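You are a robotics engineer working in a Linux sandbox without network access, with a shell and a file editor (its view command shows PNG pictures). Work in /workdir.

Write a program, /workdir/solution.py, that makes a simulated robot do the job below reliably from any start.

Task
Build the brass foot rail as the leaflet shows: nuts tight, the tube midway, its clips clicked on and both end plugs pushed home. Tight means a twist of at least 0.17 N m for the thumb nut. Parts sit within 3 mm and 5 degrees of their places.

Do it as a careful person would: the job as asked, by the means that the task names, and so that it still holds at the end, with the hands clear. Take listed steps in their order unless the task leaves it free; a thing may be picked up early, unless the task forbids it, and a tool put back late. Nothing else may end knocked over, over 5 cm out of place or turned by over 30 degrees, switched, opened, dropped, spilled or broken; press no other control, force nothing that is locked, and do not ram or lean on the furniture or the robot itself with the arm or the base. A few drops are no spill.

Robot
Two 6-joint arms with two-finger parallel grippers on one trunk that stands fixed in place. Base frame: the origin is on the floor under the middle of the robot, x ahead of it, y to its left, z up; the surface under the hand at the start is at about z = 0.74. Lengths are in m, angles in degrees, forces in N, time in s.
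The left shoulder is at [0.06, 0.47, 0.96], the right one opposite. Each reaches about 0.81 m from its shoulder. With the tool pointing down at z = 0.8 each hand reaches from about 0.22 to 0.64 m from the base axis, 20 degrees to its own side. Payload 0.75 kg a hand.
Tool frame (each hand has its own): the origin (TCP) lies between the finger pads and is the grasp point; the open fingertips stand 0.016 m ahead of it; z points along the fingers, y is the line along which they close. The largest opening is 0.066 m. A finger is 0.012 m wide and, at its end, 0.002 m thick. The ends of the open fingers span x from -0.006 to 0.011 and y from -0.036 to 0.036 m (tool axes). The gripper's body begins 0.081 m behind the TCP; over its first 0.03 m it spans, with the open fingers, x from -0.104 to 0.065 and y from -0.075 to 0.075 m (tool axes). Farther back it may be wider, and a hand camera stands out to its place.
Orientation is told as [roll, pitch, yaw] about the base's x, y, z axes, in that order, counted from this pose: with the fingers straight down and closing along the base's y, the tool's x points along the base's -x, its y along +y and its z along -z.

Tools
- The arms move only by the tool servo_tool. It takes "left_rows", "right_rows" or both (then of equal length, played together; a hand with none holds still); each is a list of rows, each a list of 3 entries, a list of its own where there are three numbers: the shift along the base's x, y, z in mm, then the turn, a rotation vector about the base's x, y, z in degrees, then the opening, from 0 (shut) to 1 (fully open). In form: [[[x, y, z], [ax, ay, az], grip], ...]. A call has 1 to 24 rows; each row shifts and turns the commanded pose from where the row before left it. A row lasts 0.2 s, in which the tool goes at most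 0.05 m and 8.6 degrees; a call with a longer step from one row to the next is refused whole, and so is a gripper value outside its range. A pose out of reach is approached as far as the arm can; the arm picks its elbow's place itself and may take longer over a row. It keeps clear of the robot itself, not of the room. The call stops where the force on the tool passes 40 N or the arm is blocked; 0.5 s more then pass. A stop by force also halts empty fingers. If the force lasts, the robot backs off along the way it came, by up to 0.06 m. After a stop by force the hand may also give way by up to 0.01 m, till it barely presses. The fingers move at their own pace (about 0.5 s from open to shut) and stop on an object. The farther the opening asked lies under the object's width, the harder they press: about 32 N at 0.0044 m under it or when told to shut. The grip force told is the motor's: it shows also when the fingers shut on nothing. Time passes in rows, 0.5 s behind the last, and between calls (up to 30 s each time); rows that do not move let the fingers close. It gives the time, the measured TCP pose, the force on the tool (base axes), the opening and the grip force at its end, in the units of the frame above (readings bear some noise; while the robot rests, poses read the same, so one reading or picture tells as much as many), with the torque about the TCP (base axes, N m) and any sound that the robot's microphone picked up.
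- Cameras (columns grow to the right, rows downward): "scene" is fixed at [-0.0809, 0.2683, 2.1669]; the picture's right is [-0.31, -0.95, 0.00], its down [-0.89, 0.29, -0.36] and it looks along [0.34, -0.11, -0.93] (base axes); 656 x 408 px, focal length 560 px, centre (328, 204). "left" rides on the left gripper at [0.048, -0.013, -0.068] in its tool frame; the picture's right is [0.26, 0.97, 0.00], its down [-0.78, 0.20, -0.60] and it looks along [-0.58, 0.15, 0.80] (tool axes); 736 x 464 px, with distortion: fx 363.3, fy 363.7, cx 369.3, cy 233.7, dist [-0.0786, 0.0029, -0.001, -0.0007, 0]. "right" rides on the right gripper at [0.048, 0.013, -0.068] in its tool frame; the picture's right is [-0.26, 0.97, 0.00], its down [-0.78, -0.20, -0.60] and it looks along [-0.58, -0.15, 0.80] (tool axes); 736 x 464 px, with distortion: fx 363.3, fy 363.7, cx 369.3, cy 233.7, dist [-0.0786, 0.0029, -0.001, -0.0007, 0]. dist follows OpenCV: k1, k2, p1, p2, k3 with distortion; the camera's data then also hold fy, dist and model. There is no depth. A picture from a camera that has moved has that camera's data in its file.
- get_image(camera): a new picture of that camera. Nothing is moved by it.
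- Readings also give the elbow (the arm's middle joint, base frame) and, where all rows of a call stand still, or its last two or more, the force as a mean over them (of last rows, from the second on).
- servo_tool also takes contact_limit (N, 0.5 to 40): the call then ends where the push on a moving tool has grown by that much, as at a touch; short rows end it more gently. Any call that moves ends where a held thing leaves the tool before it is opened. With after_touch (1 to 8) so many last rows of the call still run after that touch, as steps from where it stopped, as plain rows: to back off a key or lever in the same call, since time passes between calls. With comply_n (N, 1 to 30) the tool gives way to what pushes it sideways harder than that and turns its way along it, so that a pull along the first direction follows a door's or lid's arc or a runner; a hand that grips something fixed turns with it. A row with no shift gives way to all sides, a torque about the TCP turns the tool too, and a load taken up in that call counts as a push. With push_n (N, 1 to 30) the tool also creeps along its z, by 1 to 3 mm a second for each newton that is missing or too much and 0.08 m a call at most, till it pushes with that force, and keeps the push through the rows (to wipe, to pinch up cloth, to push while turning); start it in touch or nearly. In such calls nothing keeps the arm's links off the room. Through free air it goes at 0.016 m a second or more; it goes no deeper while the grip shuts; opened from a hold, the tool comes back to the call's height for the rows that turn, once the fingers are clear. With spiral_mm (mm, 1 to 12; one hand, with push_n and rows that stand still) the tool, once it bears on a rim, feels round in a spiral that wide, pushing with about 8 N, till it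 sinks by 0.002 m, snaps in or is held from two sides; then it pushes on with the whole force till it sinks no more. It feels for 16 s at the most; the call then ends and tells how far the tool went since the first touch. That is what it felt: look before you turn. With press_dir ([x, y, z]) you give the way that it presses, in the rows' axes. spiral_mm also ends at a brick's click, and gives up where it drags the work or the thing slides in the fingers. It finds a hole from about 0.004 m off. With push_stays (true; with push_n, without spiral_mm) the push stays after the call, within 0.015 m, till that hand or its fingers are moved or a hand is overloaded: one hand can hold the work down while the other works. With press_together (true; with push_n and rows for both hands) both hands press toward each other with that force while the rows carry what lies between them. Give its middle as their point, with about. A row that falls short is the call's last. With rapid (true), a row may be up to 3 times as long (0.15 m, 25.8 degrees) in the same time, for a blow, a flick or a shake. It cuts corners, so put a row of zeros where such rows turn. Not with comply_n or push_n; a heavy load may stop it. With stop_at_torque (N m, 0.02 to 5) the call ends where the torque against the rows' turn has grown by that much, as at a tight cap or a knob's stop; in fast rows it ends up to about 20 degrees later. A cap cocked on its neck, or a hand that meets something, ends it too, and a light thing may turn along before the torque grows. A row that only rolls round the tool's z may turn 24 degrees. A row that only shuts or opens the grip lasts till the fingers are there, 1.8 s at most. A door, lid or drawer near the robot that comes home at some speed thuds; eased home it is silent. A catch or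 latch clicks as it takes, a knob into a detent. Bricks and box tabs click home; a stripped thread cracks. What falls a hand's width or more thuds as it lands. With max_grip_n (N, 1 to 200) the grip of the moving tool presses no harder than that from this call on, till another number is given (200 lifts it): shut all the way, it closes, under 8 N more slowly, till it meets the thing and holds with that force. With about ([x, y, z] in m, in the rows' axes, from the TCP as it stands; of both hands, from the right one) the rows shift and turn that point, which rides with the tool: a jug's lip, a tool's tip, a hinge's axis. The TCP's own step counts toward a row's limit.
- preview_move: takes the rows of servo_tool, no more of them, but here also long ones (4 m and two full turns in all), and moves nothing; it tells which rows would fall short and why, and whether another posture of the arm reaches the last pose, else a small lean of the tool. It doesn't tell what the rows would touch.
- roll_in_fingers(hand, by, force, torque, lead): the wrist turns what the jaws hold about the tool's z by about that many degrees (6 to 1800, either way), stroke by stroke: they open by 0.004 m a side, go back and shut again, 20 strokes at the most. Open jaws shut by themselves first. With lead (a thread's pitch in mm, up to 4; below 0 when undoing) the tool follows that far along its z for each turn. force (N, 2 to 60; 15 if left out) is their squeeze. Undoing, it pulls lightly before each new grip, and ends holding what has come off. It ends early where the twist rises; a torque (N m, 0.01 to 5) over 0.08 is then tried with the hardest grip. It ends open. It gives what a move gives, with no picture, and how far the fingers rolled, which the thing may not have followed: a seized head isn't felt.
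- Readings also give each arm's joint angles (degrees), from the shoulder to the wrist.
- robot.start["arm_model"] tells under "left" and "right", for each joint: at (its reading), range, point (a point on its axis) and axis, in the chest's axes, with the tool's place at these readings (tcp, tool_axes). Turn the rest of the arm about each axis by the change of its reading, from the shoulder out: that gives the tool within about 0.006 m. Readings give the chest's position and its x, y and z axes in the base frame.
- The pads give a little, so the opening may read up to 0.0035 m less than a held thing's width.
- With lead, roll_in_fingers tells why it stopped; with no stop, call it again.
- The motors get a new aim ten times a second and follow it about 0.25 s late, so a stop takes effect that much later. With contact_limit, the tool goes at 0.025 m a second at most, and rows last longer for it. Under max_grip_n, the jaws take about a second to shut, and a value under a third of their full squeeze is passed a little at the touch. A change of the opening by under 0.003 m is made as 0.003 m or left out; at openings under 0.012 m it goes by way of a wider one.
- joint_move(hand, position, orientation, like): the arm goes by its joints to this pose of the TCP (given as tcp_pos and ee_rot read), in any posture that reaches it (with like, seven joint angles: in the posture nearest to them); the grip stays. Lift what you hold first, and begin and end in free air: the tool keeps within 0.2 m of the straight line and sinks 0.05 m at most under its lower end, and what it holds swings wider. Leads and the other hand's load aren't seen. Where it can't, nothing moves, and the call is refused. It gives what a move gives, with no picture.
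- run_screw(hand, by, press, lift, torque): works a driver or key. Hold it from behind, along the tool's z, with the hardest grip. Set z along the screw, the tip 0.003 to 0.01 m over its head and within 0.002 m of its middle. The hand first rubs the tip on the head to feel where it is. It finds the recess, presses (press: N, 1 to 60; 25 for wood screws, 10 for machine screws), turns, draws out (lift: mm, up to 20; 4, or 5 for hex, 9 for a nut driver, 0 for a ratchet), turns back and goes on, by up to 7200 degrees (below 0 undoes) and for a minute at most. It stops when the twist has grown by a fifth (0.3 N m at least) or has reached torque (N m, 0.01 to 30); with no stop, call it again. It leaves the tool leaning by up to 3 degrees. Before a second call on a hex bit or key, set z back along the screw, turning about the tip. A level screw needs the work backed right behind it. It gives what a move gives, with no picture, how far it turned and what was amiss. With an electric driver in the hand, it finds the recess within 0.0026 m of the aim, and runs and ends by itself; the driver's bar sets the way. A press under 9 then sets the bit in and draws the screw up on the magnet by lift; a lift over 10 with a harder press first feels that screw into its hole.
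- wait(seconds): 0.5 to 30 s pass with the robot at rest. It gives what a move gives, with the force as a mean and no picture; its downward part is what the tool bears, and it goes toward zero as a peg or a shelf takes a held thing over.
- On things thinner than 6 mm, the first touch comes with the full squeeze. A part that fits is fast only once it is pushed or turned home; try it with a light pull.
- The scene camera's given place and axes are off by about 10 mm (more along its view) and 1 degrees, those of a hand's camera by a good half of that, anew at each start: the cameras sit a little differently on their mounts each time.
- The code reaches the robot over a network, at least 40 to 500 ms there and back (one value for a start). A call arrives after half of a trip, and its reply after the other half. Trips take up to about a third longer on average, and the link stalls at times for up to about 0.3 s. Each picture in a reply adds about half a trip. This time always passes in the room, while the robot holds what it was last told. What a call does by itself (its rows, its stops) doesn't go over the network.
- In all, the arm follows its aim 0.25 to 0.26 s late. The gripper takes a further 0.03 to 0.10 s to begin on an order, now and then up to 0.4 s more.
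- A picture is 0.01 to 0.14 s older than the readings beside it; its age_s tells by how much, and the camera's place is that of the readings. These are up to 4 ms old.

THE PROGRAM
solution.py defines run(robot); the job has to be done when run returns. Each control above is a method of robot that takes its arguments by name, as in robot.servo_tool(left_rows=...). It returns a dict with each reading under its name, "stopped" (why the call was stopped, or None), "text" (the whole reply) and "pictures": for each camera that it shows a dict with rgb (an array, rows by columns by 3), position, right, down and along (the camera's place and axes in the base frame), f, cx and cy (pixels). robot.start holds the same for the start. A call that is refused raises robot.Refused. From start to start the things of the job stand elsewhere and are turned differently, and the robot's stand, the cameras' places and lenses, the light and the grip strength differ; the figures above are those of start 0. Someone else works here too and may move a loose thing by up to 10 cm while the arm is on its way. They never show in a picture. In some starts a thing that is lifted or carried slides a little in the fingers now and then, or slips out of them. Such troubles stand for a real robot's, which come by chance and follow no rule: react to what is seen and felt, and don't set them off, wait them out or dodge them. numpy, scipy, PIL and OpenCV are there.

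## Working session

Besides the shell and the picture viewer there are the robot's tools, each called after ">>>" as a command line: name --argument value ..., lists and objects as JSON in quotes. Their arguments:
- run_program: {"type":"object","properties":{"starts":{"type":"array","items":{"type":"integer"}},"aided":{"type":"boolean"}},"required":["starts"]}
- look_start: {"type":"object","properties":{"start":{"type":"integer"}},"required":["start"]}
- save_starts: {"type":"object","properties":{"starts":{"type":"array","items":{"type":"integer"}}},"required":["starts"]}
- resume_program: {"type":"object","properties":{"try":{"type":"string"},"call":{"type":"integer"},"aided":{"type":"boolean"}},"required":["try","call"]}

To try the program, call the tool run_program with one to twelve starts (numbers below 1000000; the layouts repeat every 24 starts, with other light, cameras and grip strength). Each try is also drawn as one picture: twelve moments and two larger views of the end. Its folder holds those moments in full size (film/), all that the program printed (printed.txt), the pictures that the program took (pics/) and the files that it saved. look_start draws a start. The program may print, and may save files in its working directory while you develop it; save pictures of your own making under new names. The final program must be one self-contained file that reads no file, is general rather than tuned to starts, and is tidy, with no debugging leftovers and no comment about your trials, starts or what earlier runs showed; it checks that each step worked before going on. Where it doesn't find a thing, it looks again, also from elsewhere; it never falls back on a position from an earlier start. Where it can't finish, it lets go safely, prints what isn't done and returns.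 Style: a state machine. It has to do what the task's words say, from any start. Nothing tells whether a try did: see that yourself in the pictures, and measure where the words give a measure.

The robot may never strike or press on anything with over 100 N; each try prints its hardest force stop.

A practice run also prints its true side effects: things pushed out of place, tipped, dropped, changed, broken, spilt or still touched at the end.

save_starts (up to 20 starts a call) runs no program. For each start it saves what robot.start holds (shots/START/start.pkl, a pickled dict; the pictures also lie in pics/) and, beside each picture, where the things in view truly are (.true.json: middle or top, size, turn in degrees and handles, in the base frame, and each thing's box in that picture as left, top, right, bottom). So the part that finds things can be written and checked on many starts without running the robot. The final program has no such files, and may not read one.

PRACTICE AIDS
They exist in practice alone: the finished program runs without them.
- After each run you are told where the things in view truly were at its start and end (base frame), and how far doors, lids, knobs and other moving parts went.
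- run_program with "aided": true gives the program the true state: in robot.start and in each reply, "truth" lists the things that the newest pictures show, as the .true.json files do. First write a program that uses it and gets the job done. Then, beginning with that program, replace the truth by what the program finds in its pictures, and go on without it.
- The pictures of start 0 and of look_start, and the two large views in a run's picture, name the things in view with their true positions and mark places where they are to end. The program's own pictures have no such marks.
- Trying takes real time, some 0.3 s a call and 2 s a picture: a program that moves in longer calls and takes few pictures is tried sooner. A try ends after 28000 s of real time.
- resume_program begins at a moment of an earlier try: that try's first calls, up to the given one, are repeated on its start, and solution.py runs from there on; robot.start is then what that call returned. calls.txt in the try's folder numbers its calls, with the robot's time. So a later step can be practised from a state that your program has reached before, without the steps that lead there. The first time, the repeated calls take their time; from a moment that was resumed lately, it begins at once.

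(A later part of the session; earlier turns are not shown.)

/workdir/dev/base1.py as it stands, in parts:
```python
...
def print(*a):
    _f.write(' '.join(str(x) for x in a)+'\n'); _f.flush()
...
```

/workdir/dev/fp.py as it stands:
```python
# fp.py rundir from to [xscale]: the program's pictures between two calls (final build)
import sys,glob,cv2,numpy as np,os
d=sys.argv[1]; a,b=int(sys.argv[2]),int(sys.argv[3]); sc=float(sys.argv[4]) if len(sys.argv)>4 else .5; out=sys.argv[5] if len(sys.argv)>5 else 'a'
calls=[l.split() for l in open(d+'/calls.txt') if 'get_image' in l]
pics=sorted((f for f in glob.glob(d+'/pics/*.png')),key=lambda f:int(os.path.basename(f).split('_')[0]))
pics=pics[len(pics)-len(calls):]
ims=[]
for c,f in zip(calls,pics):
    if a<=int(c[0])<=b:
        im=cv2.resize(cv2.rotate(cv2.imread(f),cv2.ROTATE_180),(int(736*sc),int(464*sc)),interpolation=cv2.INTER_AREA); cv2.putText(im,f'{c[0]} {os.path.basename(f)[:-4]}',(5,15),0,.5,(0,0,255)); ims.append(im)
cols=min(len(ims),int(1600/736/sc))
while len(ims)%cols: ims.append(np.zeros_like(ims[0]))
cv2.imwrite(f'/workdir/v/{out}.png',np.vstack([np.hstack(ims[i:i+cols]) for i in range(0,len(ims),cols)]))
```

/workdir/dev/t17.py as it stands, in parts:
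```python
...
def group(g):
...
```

View /workdir/v/a.png

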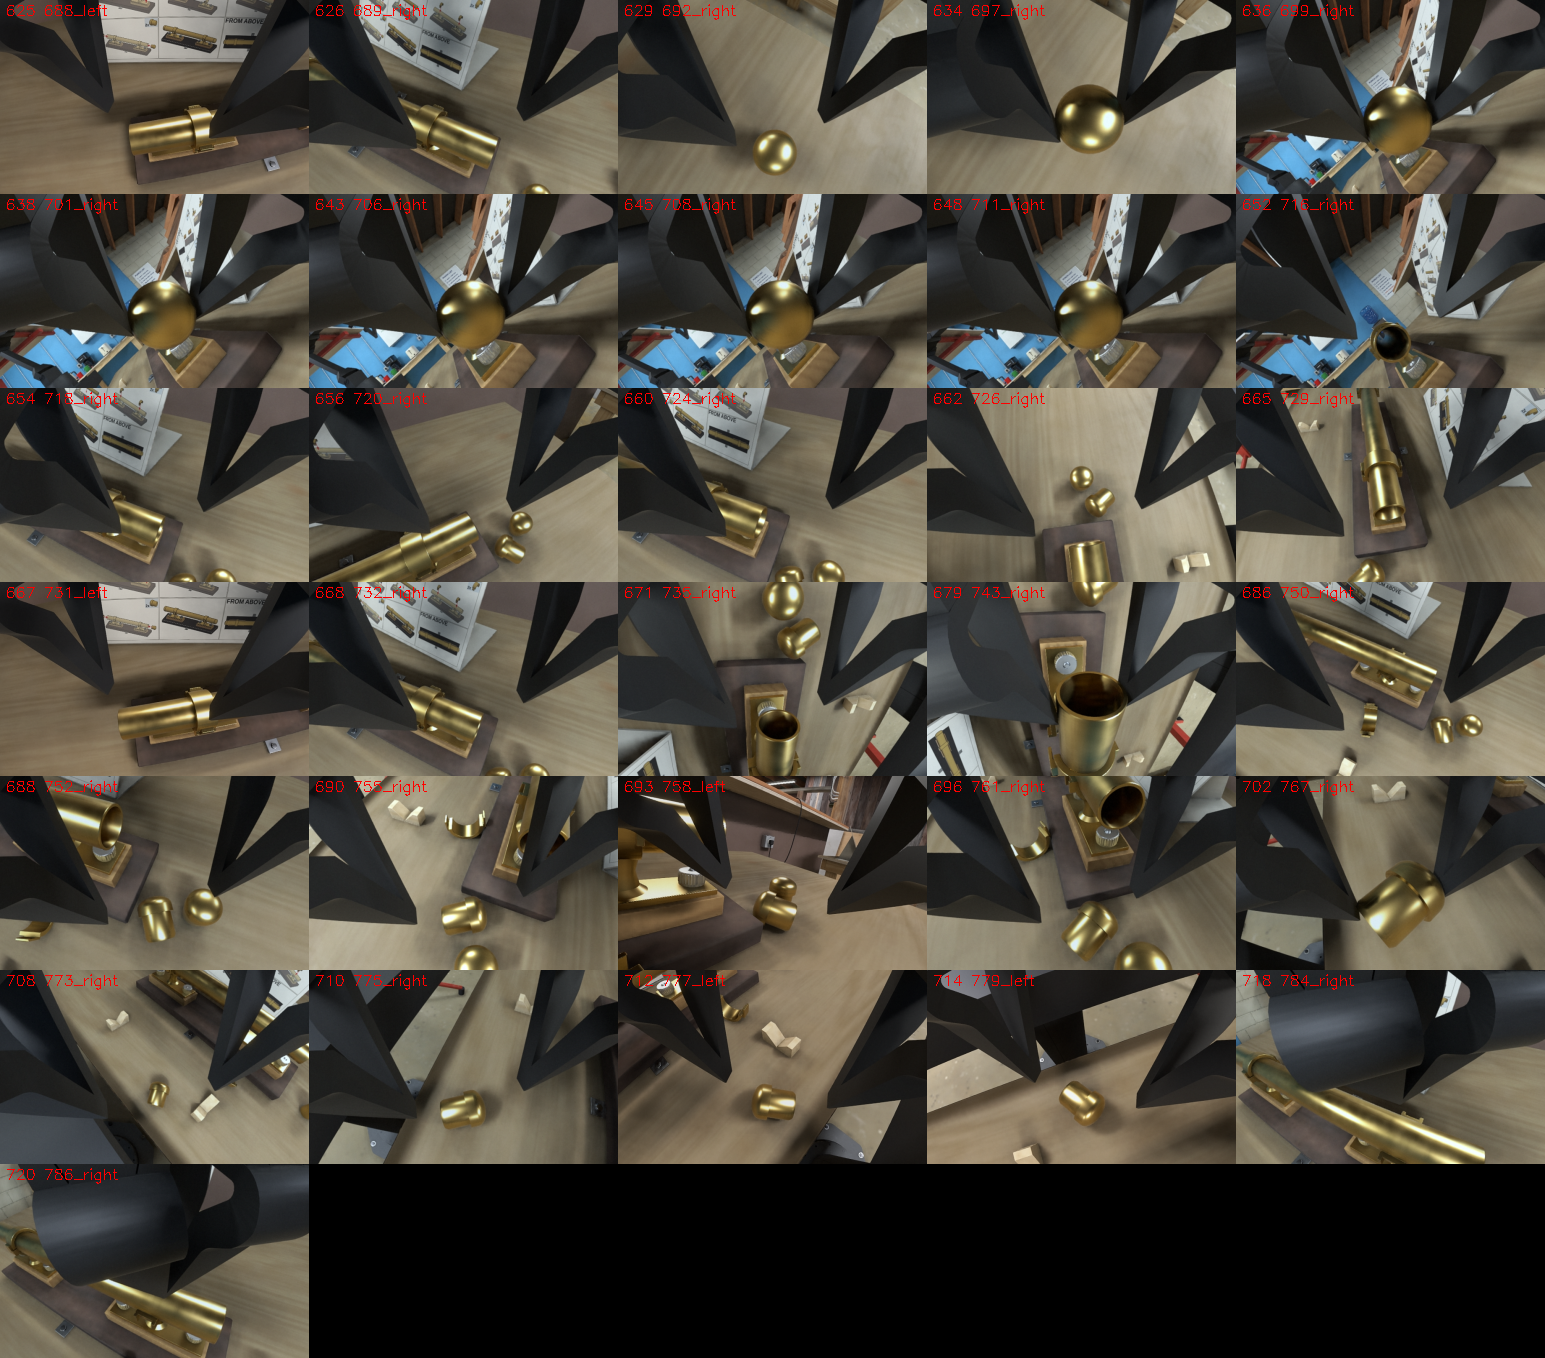

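View /workdir/v/b.png

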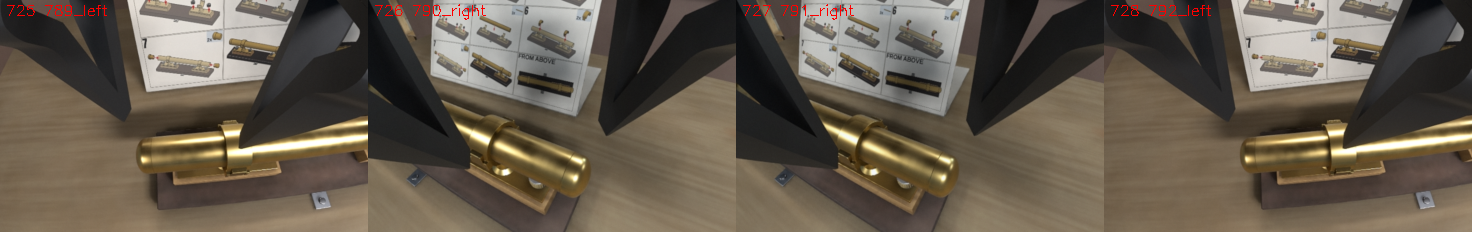

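```bash
cd /workdir
python3 - <<'E'
import glob,re
for d in sorted(glob.glob('runs/04[2-5]_start*')):
    try: L=open(d+'/log.txt').read().split('\n')
    except: continue
    out=[];on=False
    for l in L:
        if re.match(r'== \w+ plug',l): on=True
        if not on: continue
        if l.startswith('== press'): break
        m=re.match(r'  check tube \[.*?\] \[\s*(\S+)',l)
        if m: out.append('T%s'%m.group(1))
        m=re.match(r'  miss \[\s*(\S+)\s+(\S+)\s+([^\]\s]+)\s*\] (\S+)',l)
        if m: out.append('m(%.1f,%.1f,%.1f)'%tuple(map(float,m.groups()[:3])))
        m=re.match(r'  check plug .*\] \[\s*(\S+)\s+(\S+)\s+([^\]\s]+)\s*\]',l)
        if m: out.append('P%.1f'%float(m.group(3)))
        if re.match(r'\w+: ',l): out.append('!'+l[:40])
    print(d[5:],' '.join(out)[:230])
E
```

```text
042_start1001 
042_start1002 
042_start1003 
042_start1011 
042_start1015 
042_start1018 
042_start1020 
042_start1027 
042_start1038 
042_start1041 
042_start1053 
042_start119 
043_start200 T-0.4 m(-0.2,-0.5,19.8) P8.8 T-0.26 T-0.28 m(-1.0,-3.1,25.7) m(-0.3,0.3,18.6) P9.5
043_start201 T0.03 m(-0.7,-1.0,21.2) P9.8 T2.08 T2.18 m(-0.5,-0.2,18.5) P8.9
043_start202 T-1.89 m(-0.3,0.5,20.2) P9.3 T-1.91 T-1.87 m(0.5,0.0,19.8) P9.5
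043_start203 T-0.87 m(-0.1,0.0,18.3) P7.5 T-0.62 T-0.57 m(-0.4,-0.2,18.6) P9.4
043_start204 T0.79 m(0.5,-0.0,19.6) P8.4 T0.8 T0.82 m(-0.4,-2.1,23.4) m(0.4,0.5,19.7) P8.5
043_start205 T-0.12 m(2.4,-3.3,26.1) m(-0.2,0.7,19.9) P8.7 T2.06 T2.12 m(-1.0,-2.4,25.9) m(-0.5,0.2,20.1) P7.7
043_start206 T-0.85 m(-0.5,0.2,19.6) P9.5 T-0.84 T0.65 m(-1.3,-1.7,24.9) m(1.0,-0.0,18.5) P7.4
043_start207 T0.27 !insert: the hand does not get to where i T0.56 m(0.1,0.3,19.5) P6.9 T0.51 T0.62 !fetch: the plug slipped out of the finge T0.6 m(0.3,0.7,18.7) P9.5
043_start208 T-0.8 m(0.5,-0.1,20.5) P9.6 T-0.72 T-0.7 m(-0.4,0.4,17.4) P7.8
043_start209 T-1.72 m(0.8,-4.3,23.8) m(-0.2,0.5,19.0) P8.7 T0.48 T0.49 m(-0.1,0.4,18.9) P7.5
043_start210 T0.22 m(2.2,-3.7,24.9) m(0.4,-0.2,18.6) P8.0 T2.47 T2.36 m(-1.2,-1.5,23.2) m(0.1,0.5,20.2) P8.9
043_start211 
044_start212 T-1.02 m(-0.1,0.5,19.9) P8.6 T-0.96 T-0.87 m(-1.4,-2.6,25.1) m(-0.1,0.1,18.2) P7.1
044_start213 T-0.38 m(-1.1,-4.2,23.6) m(0.3,0.9,18.7) P7.8 T3.88 T3.93 m(-2.0,-3.1,23.6) m(-0.6,0.1,19.3) P8.2
044_start214 T-0.21 m(2.0,-3.6,24.0) m(-0.8,-0.4,22.4) P7.0 P7.0 P7.0 !insert: the plug is not in its place T18.69 m(0.1,0.4,18.6) P7.4 T18.71 T18.79 T18.79 m(-0.5,0.6,19.1) P8.8
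044_start215 T-0.4 m(-0.3,0.2,17.3) P6.8 T-0.24 T-0.26 m(-0.4,0.3,17.9) P7.0
044_start217 T0.35 m(0.5,-0.1,19.9) P9.1 T0.4 !fetch: no plug can be picked up T0.45 T0.38 m(0.5,0.1,19.9) P8.1
044_start218 
044_start220 T-0.31 m(0.5,-0.1,20.2) P9.3 T-0.26 m(-0.1,0.7,19.4) P7.6
044_start222 T0.47 m(0.3,0.4,19.1) P7.3 T0.47 T0.56 m(0.3,-3.4,26.2) m(-0.6,-0.5,23.2) m(-0.3,1.0,20.4) P8.8
044_start223 T0.78 m(6.5,-9.3,26.2) !insert: the hand does not get to where i T1.3 m(4.3,-8.2,24.1) m(4.4,-6.6,24.6) !insert: the hand does not get to where i T6.48 m(-0.3,-0.8,24.6) m(0.4,-0.1,16.9) P6.5 T7.77 T7.69 m(0.3,-0.6,17.7) P8.4
044_start226 T1.32 m(0.4,0.5,20.5) P8.4 T1.3
044_start234 T1.09 m(0.3,-0.3,20.7) P9.0 T0.93 T1.04 m(-0.8,-4.7,25.3) m(-0.4,0.6,20.4) P11.2
044_start235 T-1.66 m(6.9,-6.6,27.1) m(5.0,-6.6,27.3) m(-0.1,0.8,21.1) P8.1 T-0.25 T-0.21 m(-0.3,-0.1,18.0) P8.5
045_start1019 T-1.84 m(-0.1,-0.9,22.6) m(0.4,0.0,20.2) P8.3 T0.54 T0.56 m(0.4,0.1,19.2) P8.3
045_start1022 T-0.4 m(-0.2,0.5,19.9) P9.1 T-0.39 T-0.29 m(-0.5,-0.1,18.8) P9.7
045_start1023 T-0.54 m(-0.3,-0.1,18.8) P7.9 T-0.31 T-0.31 m(0.1,-0.5,19.4) P8.3
045_start1024 T-0.25 m(-0.1,0.5,18.9) P9.0 T-0.19 T-0.1 m(0.5,-0.0,18.7) P8.3
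045_start1039 T1.3 m(-0.1,-0.8,24.2) m(-0.7,-0.1,19.5) P7.3 T2.13 T2.2 m(-0.1,-0.4,19.8) P8.4
045_start1040 T-0.38 !insert: the plug slipped out of the fing T-0.69 m(-0.3,-0.3,18.7) P7.5 T-0.25 !fetch: the plug slipped out of the finge T-0.36 T-0.28 m(0.0,0.2,18.0) P9.0
045_start1044 T0.78 m(0.3,-0.0,18.6) P6.8 T0.73 T0.81 m(0.3,0.6,19.7) P9.4
045_start1052 T-0.63 m(0.8,0.1,19.1) P9.0 T-0.59 T-0.58 m(0.1,-0.1,19.6) P8.1
045_start1061 T-0.96 m(-0.0,0.4,18.6) P8.6 T-0.93 T-0.94 m(-0.5,-0.1,19.8) P10.2
045_start1064 T-0.15 m(-0.2,-0.8,19.2) P9.2 T-0.06 T-0.07 m(0.4,-0.0,18.1) P7.6
045_start1079 T0.13 m(-0.2,0.1,19.1) P7.3 T0.19 T0.21 m(-0.2,-0.4,18.3) P6.4
045_start218 
```

```bash
cd /workdir && python3 dev/fp.py runs/046_start240 729 931 .36 a
```

```text
(no output)
```

View /workdir/v/a.png

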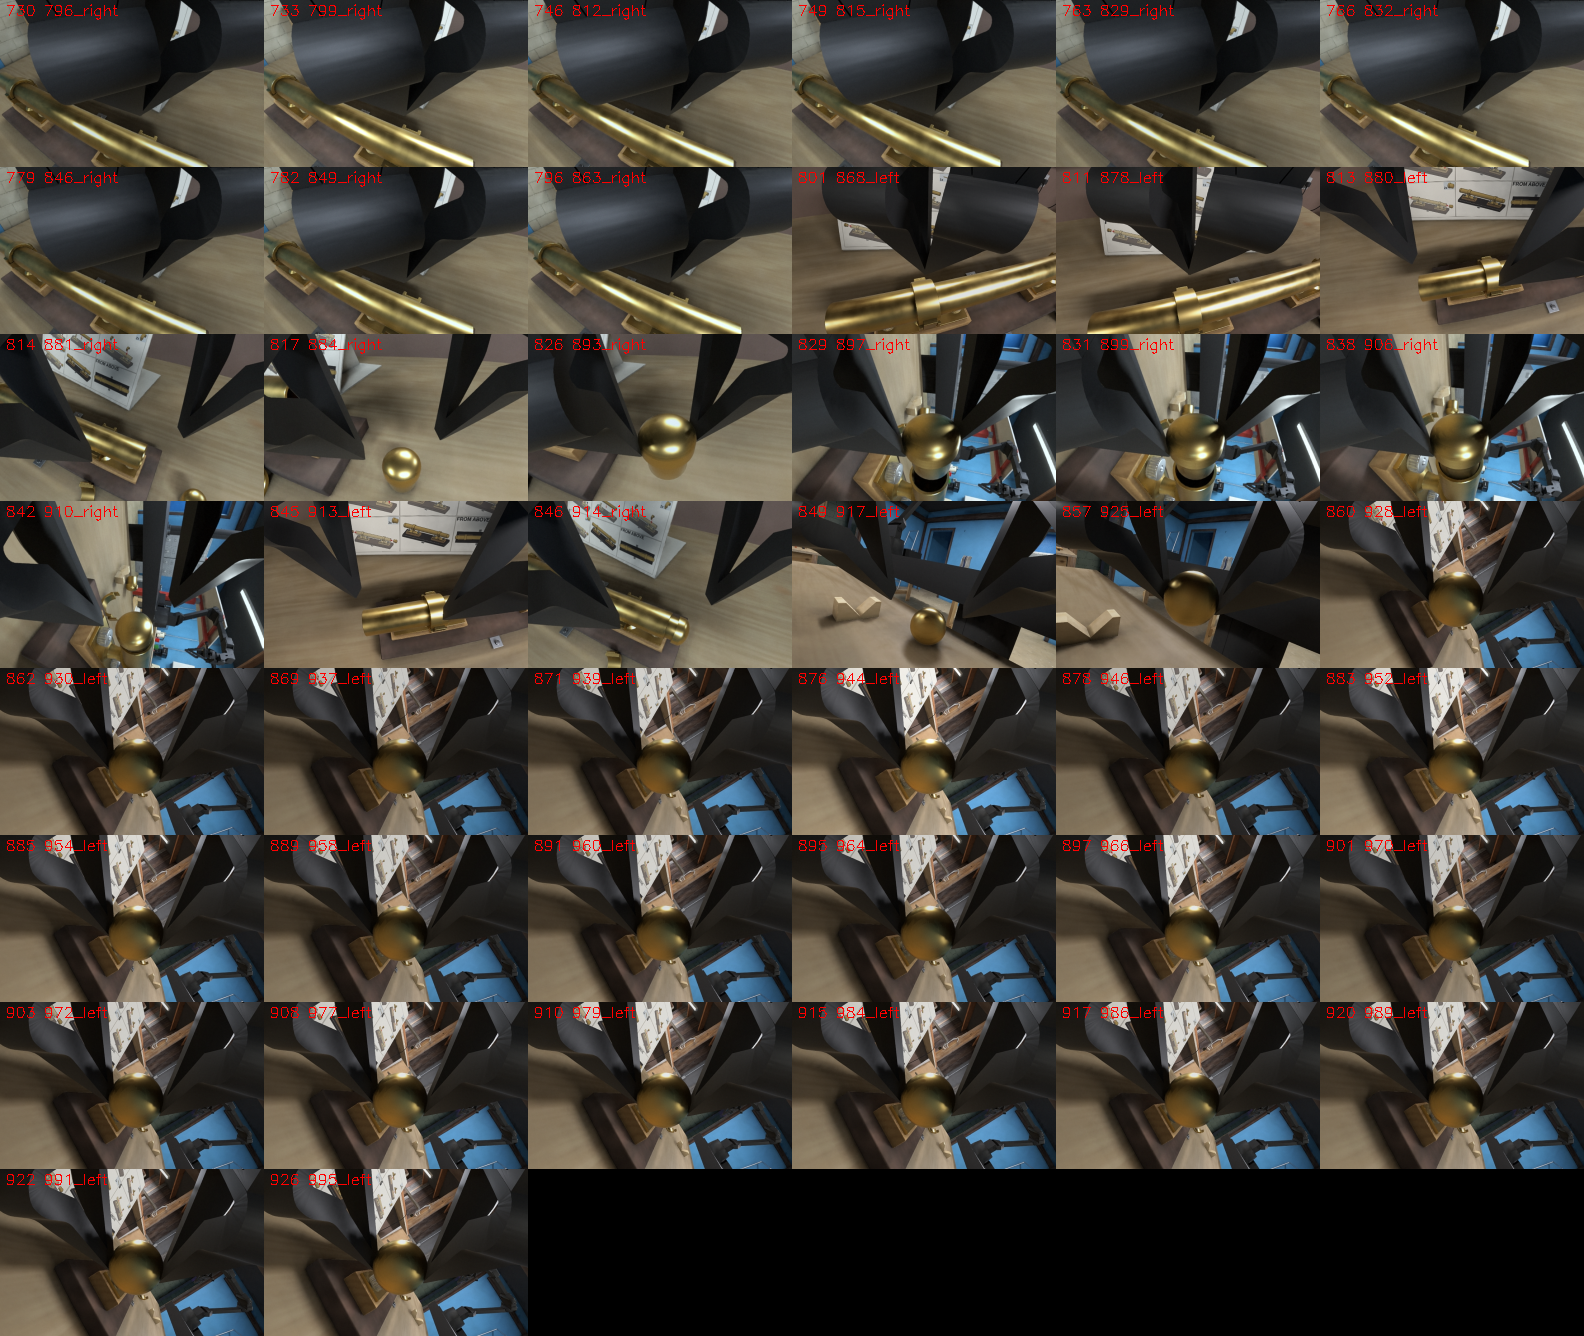

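```bash
cd /workdir && python3 - <<'E'
import glob,re,collections
S=collections.defaultdict(list)
for d in sorted(glob.glob('runs/0[34][0-9]_start*')):
    if int(d[5:8])<36: continue
    try: L=open(d+'/log.txt').read().split('\n')
    except: continue
    cur=None
    for l in L:
        m=re.match(r'leg (\w+) \[.*?\] (\w+) (\S+) \S+ \S+ (.*)',l)
        if m:
            cur=None
            if m.group(1)=='plug' and m.group(4)=='None':
                cur=[]; S[int(m.group(3))].append((d[5:],m.group(2),cur))
        m=re.match(r'  miss \[\s*(\S+)\s+(\S+)\s+([^\]\s]+)\s*\] (\S+)',l)
        if m and cur is not None: cur.append(float(m.group(3)))
for k in sorted(S):
    v=[c for _,_,c in S[k] if c]
    print(k,len(v),'first-try ok',sum(len(c)==1 for c in v),[ (n,a[0],len(c)) for n,a,c in S[k] if len(c)>1])
E
grep -A45 "^== insert plug" runs/045_start1039/log.txt | head -60 | cut -c1-170
```

```text
-60 1 first-try ok 1 []
-24 4 first-try ok 3 [('044_start223', 'r', 2)]
-12 28 first-try ok 21 [('036_start12', 'r', 3), ('037_start115', 'l', 2), ('037_start120', 'r', 3), ('043_start205', 'l', 2), ('043_start210', 'r', 2), ('044_start222', 'l', 3), ('045_start1019', 'r', 2)]
0 51 first-try ok 34 [('036_start12', 'l', 2), ('036_start17', 'r', 2), ('036_start22', 'l', 2), ('037_start100', 'l', 2), ('037_start101', 'r', 2), ('037_start113', 'r', 2), ('037_start116', 'l', 2), ('037_start117', 'r', 2), ('037_start121', 'l', 2), ('043_start200', 'l', 2), ('043_start204', 'l', 2), ('043_start206', 'l', 2), ('043_start210', 'l', 2), ('044_start212', 'l', 2), ('044_start213', 'r', 2), ('044_start213', 'l', 2), ('044_start234', 'l', 2)]
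12 18 first-try ok 11 [('037_start118', 'r', 5), ('043_start205', 'r', 2), ('043_start209', 'r', 2), ('044_start214', 'r', 2), ('044_start223', 'r', 2), ('044_start235', 'r', 3), ('045_start1039', 'r', 2)]
24 3 first-try ok 3 []
33 3 first-try ok 1 [('036_start1', 'l', 2), ('036_start11', 'r', 2)]
46 2 first-try ok 1 [('037_start100', 'l', 2)]
60 1 first-try ok 1 []
90 1 first-try ok 1 []
120 1 first-try ok 1 []
== insert plug11 call 802 clock 1474 cpu 87 n 164
    trial 0.15 0.46 [ 0.13  0.01 -0.08  0.03  0.07  0.02]
    trial 1.5 0.47 [ 0.46  0.06 -0.18  0.15  0.56 -0.02]
    trial 2.5 0.46 [ 0.44  0.13 -0.2   0.02  0.46 -0.35]
  hold plug 0.46 [ 0.13  0.01 -0.08  0.03  0.07  0.02] width 0.0364
    trial 0.15 0.63 [ 0.2   0.1  -0.11 -0.1   0.11 -0.03]
    trial 1.5 0.63 [ 0.28  0.16 -0.22 -0.13  0.15 -0.01]
  hold plug 0.63 [ 0.2   0.1  -0.11 -0.1   0.11 -0.03] width 0.0364
  settled [ -0.06 -30.37  -0.02   0.28   0.1   -0.28]
  entered [  0.11 -25.61   0.1   -0.02   0.08  -0.49]
    trial 0.15 0.61 [ 0.07  0.06 -0.08 -0.07 -0.03 -0.04]
    trial 1.5 0.62 [ 0.1   0.13 -0.16 -0.16 -0.08 -0.11]
  hold plug 0.61 [ 0.07  0.06 -0.08 -0.07 -0.03 -0.04] width 0.0364
  miss [-0.15 -0.82 24.22] 0.4650388870840326 want 18.7
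    trial 0.15 0.47 [ 0.01  0.01 -0.02 -0.01  0.06  0.01]
    trial 1.5 0.46 [ 0.01  0.03  0.05 -0.04  0.18  0.07]
  hold plug 0.47 [ 0.01  0.01 -0.02 -0.01  0.06  0.01] width 0.0364
  settled [ -1.47 -29.58  -0.05   0.03   0.08  -0.09]
  entered [ -0.81 -19.93  -0.3    0.06   0.22   0.09]
    trial 0.15 0.66 [ 0.02  0.02 -0.04 -0.01 -0.11 -0.01]
    trial 1.5 0.65 [-0.32  0.04 -0.11 -0.03 -0.8  -0.01]
  hold plug 0.66 [ 0.02  0.02 -0.04 -0.01 -0.11 -0.01] width 0.0364
  miss [-0.69 -0.07 19.54] 0.1762442217311628 want 18.7
  home [-1.06 -7.76  0.35 -0.02 -0.17 -0.09]
  check plug [('board', 0.09), ('tube', 0.0), ('clip', 0.78), ('bracket', 0.58), ('nut', 0.0), ('plug', 0.74), ('nut', 0.41), ('block', 0.67)] [-0.9  -0.12  7.32] 0.40233
== fetch plug12 call 823 clock 1505 cpu 94 n 164
  check tube [0.3573550829971216, 0.5843001759961479] [ 2.13  0.79 -0.45] 0.028084277612901345 [([0.559, -0.078, 0.832], -180.0, 90, [0.813, 0.851])]
leg plug [ 0.64 -0.44  0.74] right -12 38 3.6 [0.33 0.   0.74]
  approach plug right 0.62 [-1.35 -0.59  0.   -0.   -0.    0.  ]
  at [ 0.99  0.17  1.37  0.09 -0.07  0.02]
  width 0.0364 [ 1.04 -0.75  1.68 -0.1  -0.27 -0.03]
    trial 0.15 0.52 [ 0.05 -0.08  0.11  0.12 -0.3  -0.03]
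    trial 1.5 0.52 [ 0.04 -0.1   0.12  0.16 -0.32 -0.04]
  hold plug 0.52 [ 0.05 -0.08  0.11  0.12 -0.3  -0.03] width 0.0364
    trial 0.15 0.46 [ 0.01  0.    0.01 -0.    0.02 -0.01]
    trial 1.5 0.46 [ 0.01  0.03  0.04 -0.06  0.02 -0.03]
  hold plug 0.46 [ 0.01  0.    0.01 -0.    0.02 -0.01] width 0.0364
  put down [ 0.9  -0.74 -1.02 -0.12 -0.02 -0.05]
== fetch plug12 call 845 clock 1545 cpu 97 n 164
  check tube [0.3568161962504164, 0.5902213074195193] [ 2.2   0.77 -0.41] 0.05411786143042034 [([0.559, -0.078, 0.832], -180.0, 90, [0.813, 0.851])]
leg plug [ 0.33 -0.    0.74] left -12 38 0.6 None
  approach plug left 0.7 [-0.03 -0.22 -0.05 -0.   -0.   -0.  ]
  at [ 0.89 -0.27  1.82 -0.19 -0.27  0.04]
  width 0.0364 [ 0.88 -0.67  1.72 -0.28 -0.32  0.04]
    trial 0.15 0.62 [-0.13  0.09  0.27  0.15  0.28 -0.06]
    trial 1.5 0.62 [-0.13  0.08  0.29  0.16  0.3  -0.12]
--
== insert plug12 call 860 clock 1565 cpu 100 n 164
    trial 0.15 0.42 [ 0.09  0.04  0.   -0.05  0.08 -0.02]
    trial 1.5 0.43 [ 0.18  0.08 -0.03 -0.12  0.25 -0.06]
    trial 2.5 0.42 [ 0.19  0.16 -0.05 -0.29  0.26 -0.15]
  hold plug 0.42 [ 0.09  0.04  0.   -0.05  0.08 -0.02] width 0.0364
    trial 0.15 0.45 [ 0.06  0.03 -0.01 -0.04  0.1   0.01]
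    trial 1.5 0.45 [ 0.12  0.12 -0.02 -0.19  0.23  0.05]
  hold plug 0.45 [ 0.06  0.03 -0.01 -0.04  0.1   0.01] width 0.0364
  settled [ 0.82 29.85 -0.48 -0.07  0.16  0.16]
  entered [ 0.41 19.47 -0.05  0.24 -0.11  0.11]
    trial 0.15 0.55 [ 0.01  0.02  0.01 -0.04 -0.01 -0.03]
    trial 1.5 0.56 [-0.11  0.15  0.06 -0.31 -0.2  -0.13]
  hold plug 0.55 [ 0.01  0.02  0.01 -0.04 -0.01 -0.03] width 0.0364
```

```bash
cd /workdir && python3 - <<'E'
import glob,re,collections,numpy as np
S=collections.defaultdict(list); sh=[]
for d in sorted(glob.glob('runs/0[34][0-9]_start*')):
    if int(d[5:8])<36: continue
    try: L=open(d+'/log.txt').read().split('\n')
    except: continue
    for l in L:
        m=re.match(r'  press \(.*?\) (\d+) \[\s*(\S+)\s+(\S+)\s+(\S+)',l)
        if m: S[int(m.group(1))].append((float(m.group(4)),np.hypot(float(m.group(2)),float(m.group(3))),d[5:]))
        m=re.match(r"  check clip .*?\('clip', (\S+)\)",l)
        if m: sh.append(float(m.group(1)))
for k in sorted(S):
    v=sorted(S[k]); print(k,len(v),'z pct',np.percentile([a[0] for a in v],[0,5,50,95]).round(1),[(a,round(b,1),c) for a,b,c in v[:3]])
print(np.percentile(sh,[0,1,2,5,10,50]),len(sh))
E
```

```text
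2 111 z pct [0.8 1.  1.6 2.4] [(0.77, np.float64(0.2), '043_start204'), (0.86, np.float64(1.6), '043_start202'), (0.87, np.float64(0.6), '044_start217')]
8 111 z pct [0.3 0.7 1.4 2. ] [(0.3, np.float64(3.8), '044_start212'), (0.47, np.float64(1.7), '045_start1052'), (0.51, np.float64(0.7), '037_start101')]
12 110 z pct [-0.5 -0.2  0.5  1.6] [(-0.49, np.float64(4.4), '044_start226'), (-0.39, np.float64(1.4), '043_start203'), (-0.33, np.float64(2.7), '036_start1')]
16 55 z pct [-1.1 -0.8  0.2  0.8] [(-1.06, np.float64(4.9), '044_start212'), (-1.0, np.float64(3.9), '044_start235'), (-0.82, np.float64(4.3), '043_start202')]
20 8 z pct [-1.3 -1.3 -0.6  0.4] [(-1.32, np.float64(3.6), '044_start220'), (-1.2, np.float64(3.0), '045_start1052'), (-1.13, np.float64(5.6), '043_start205')]
[0.42   0.4932 0.5    0.54   0.58   0.64  ] 333
```

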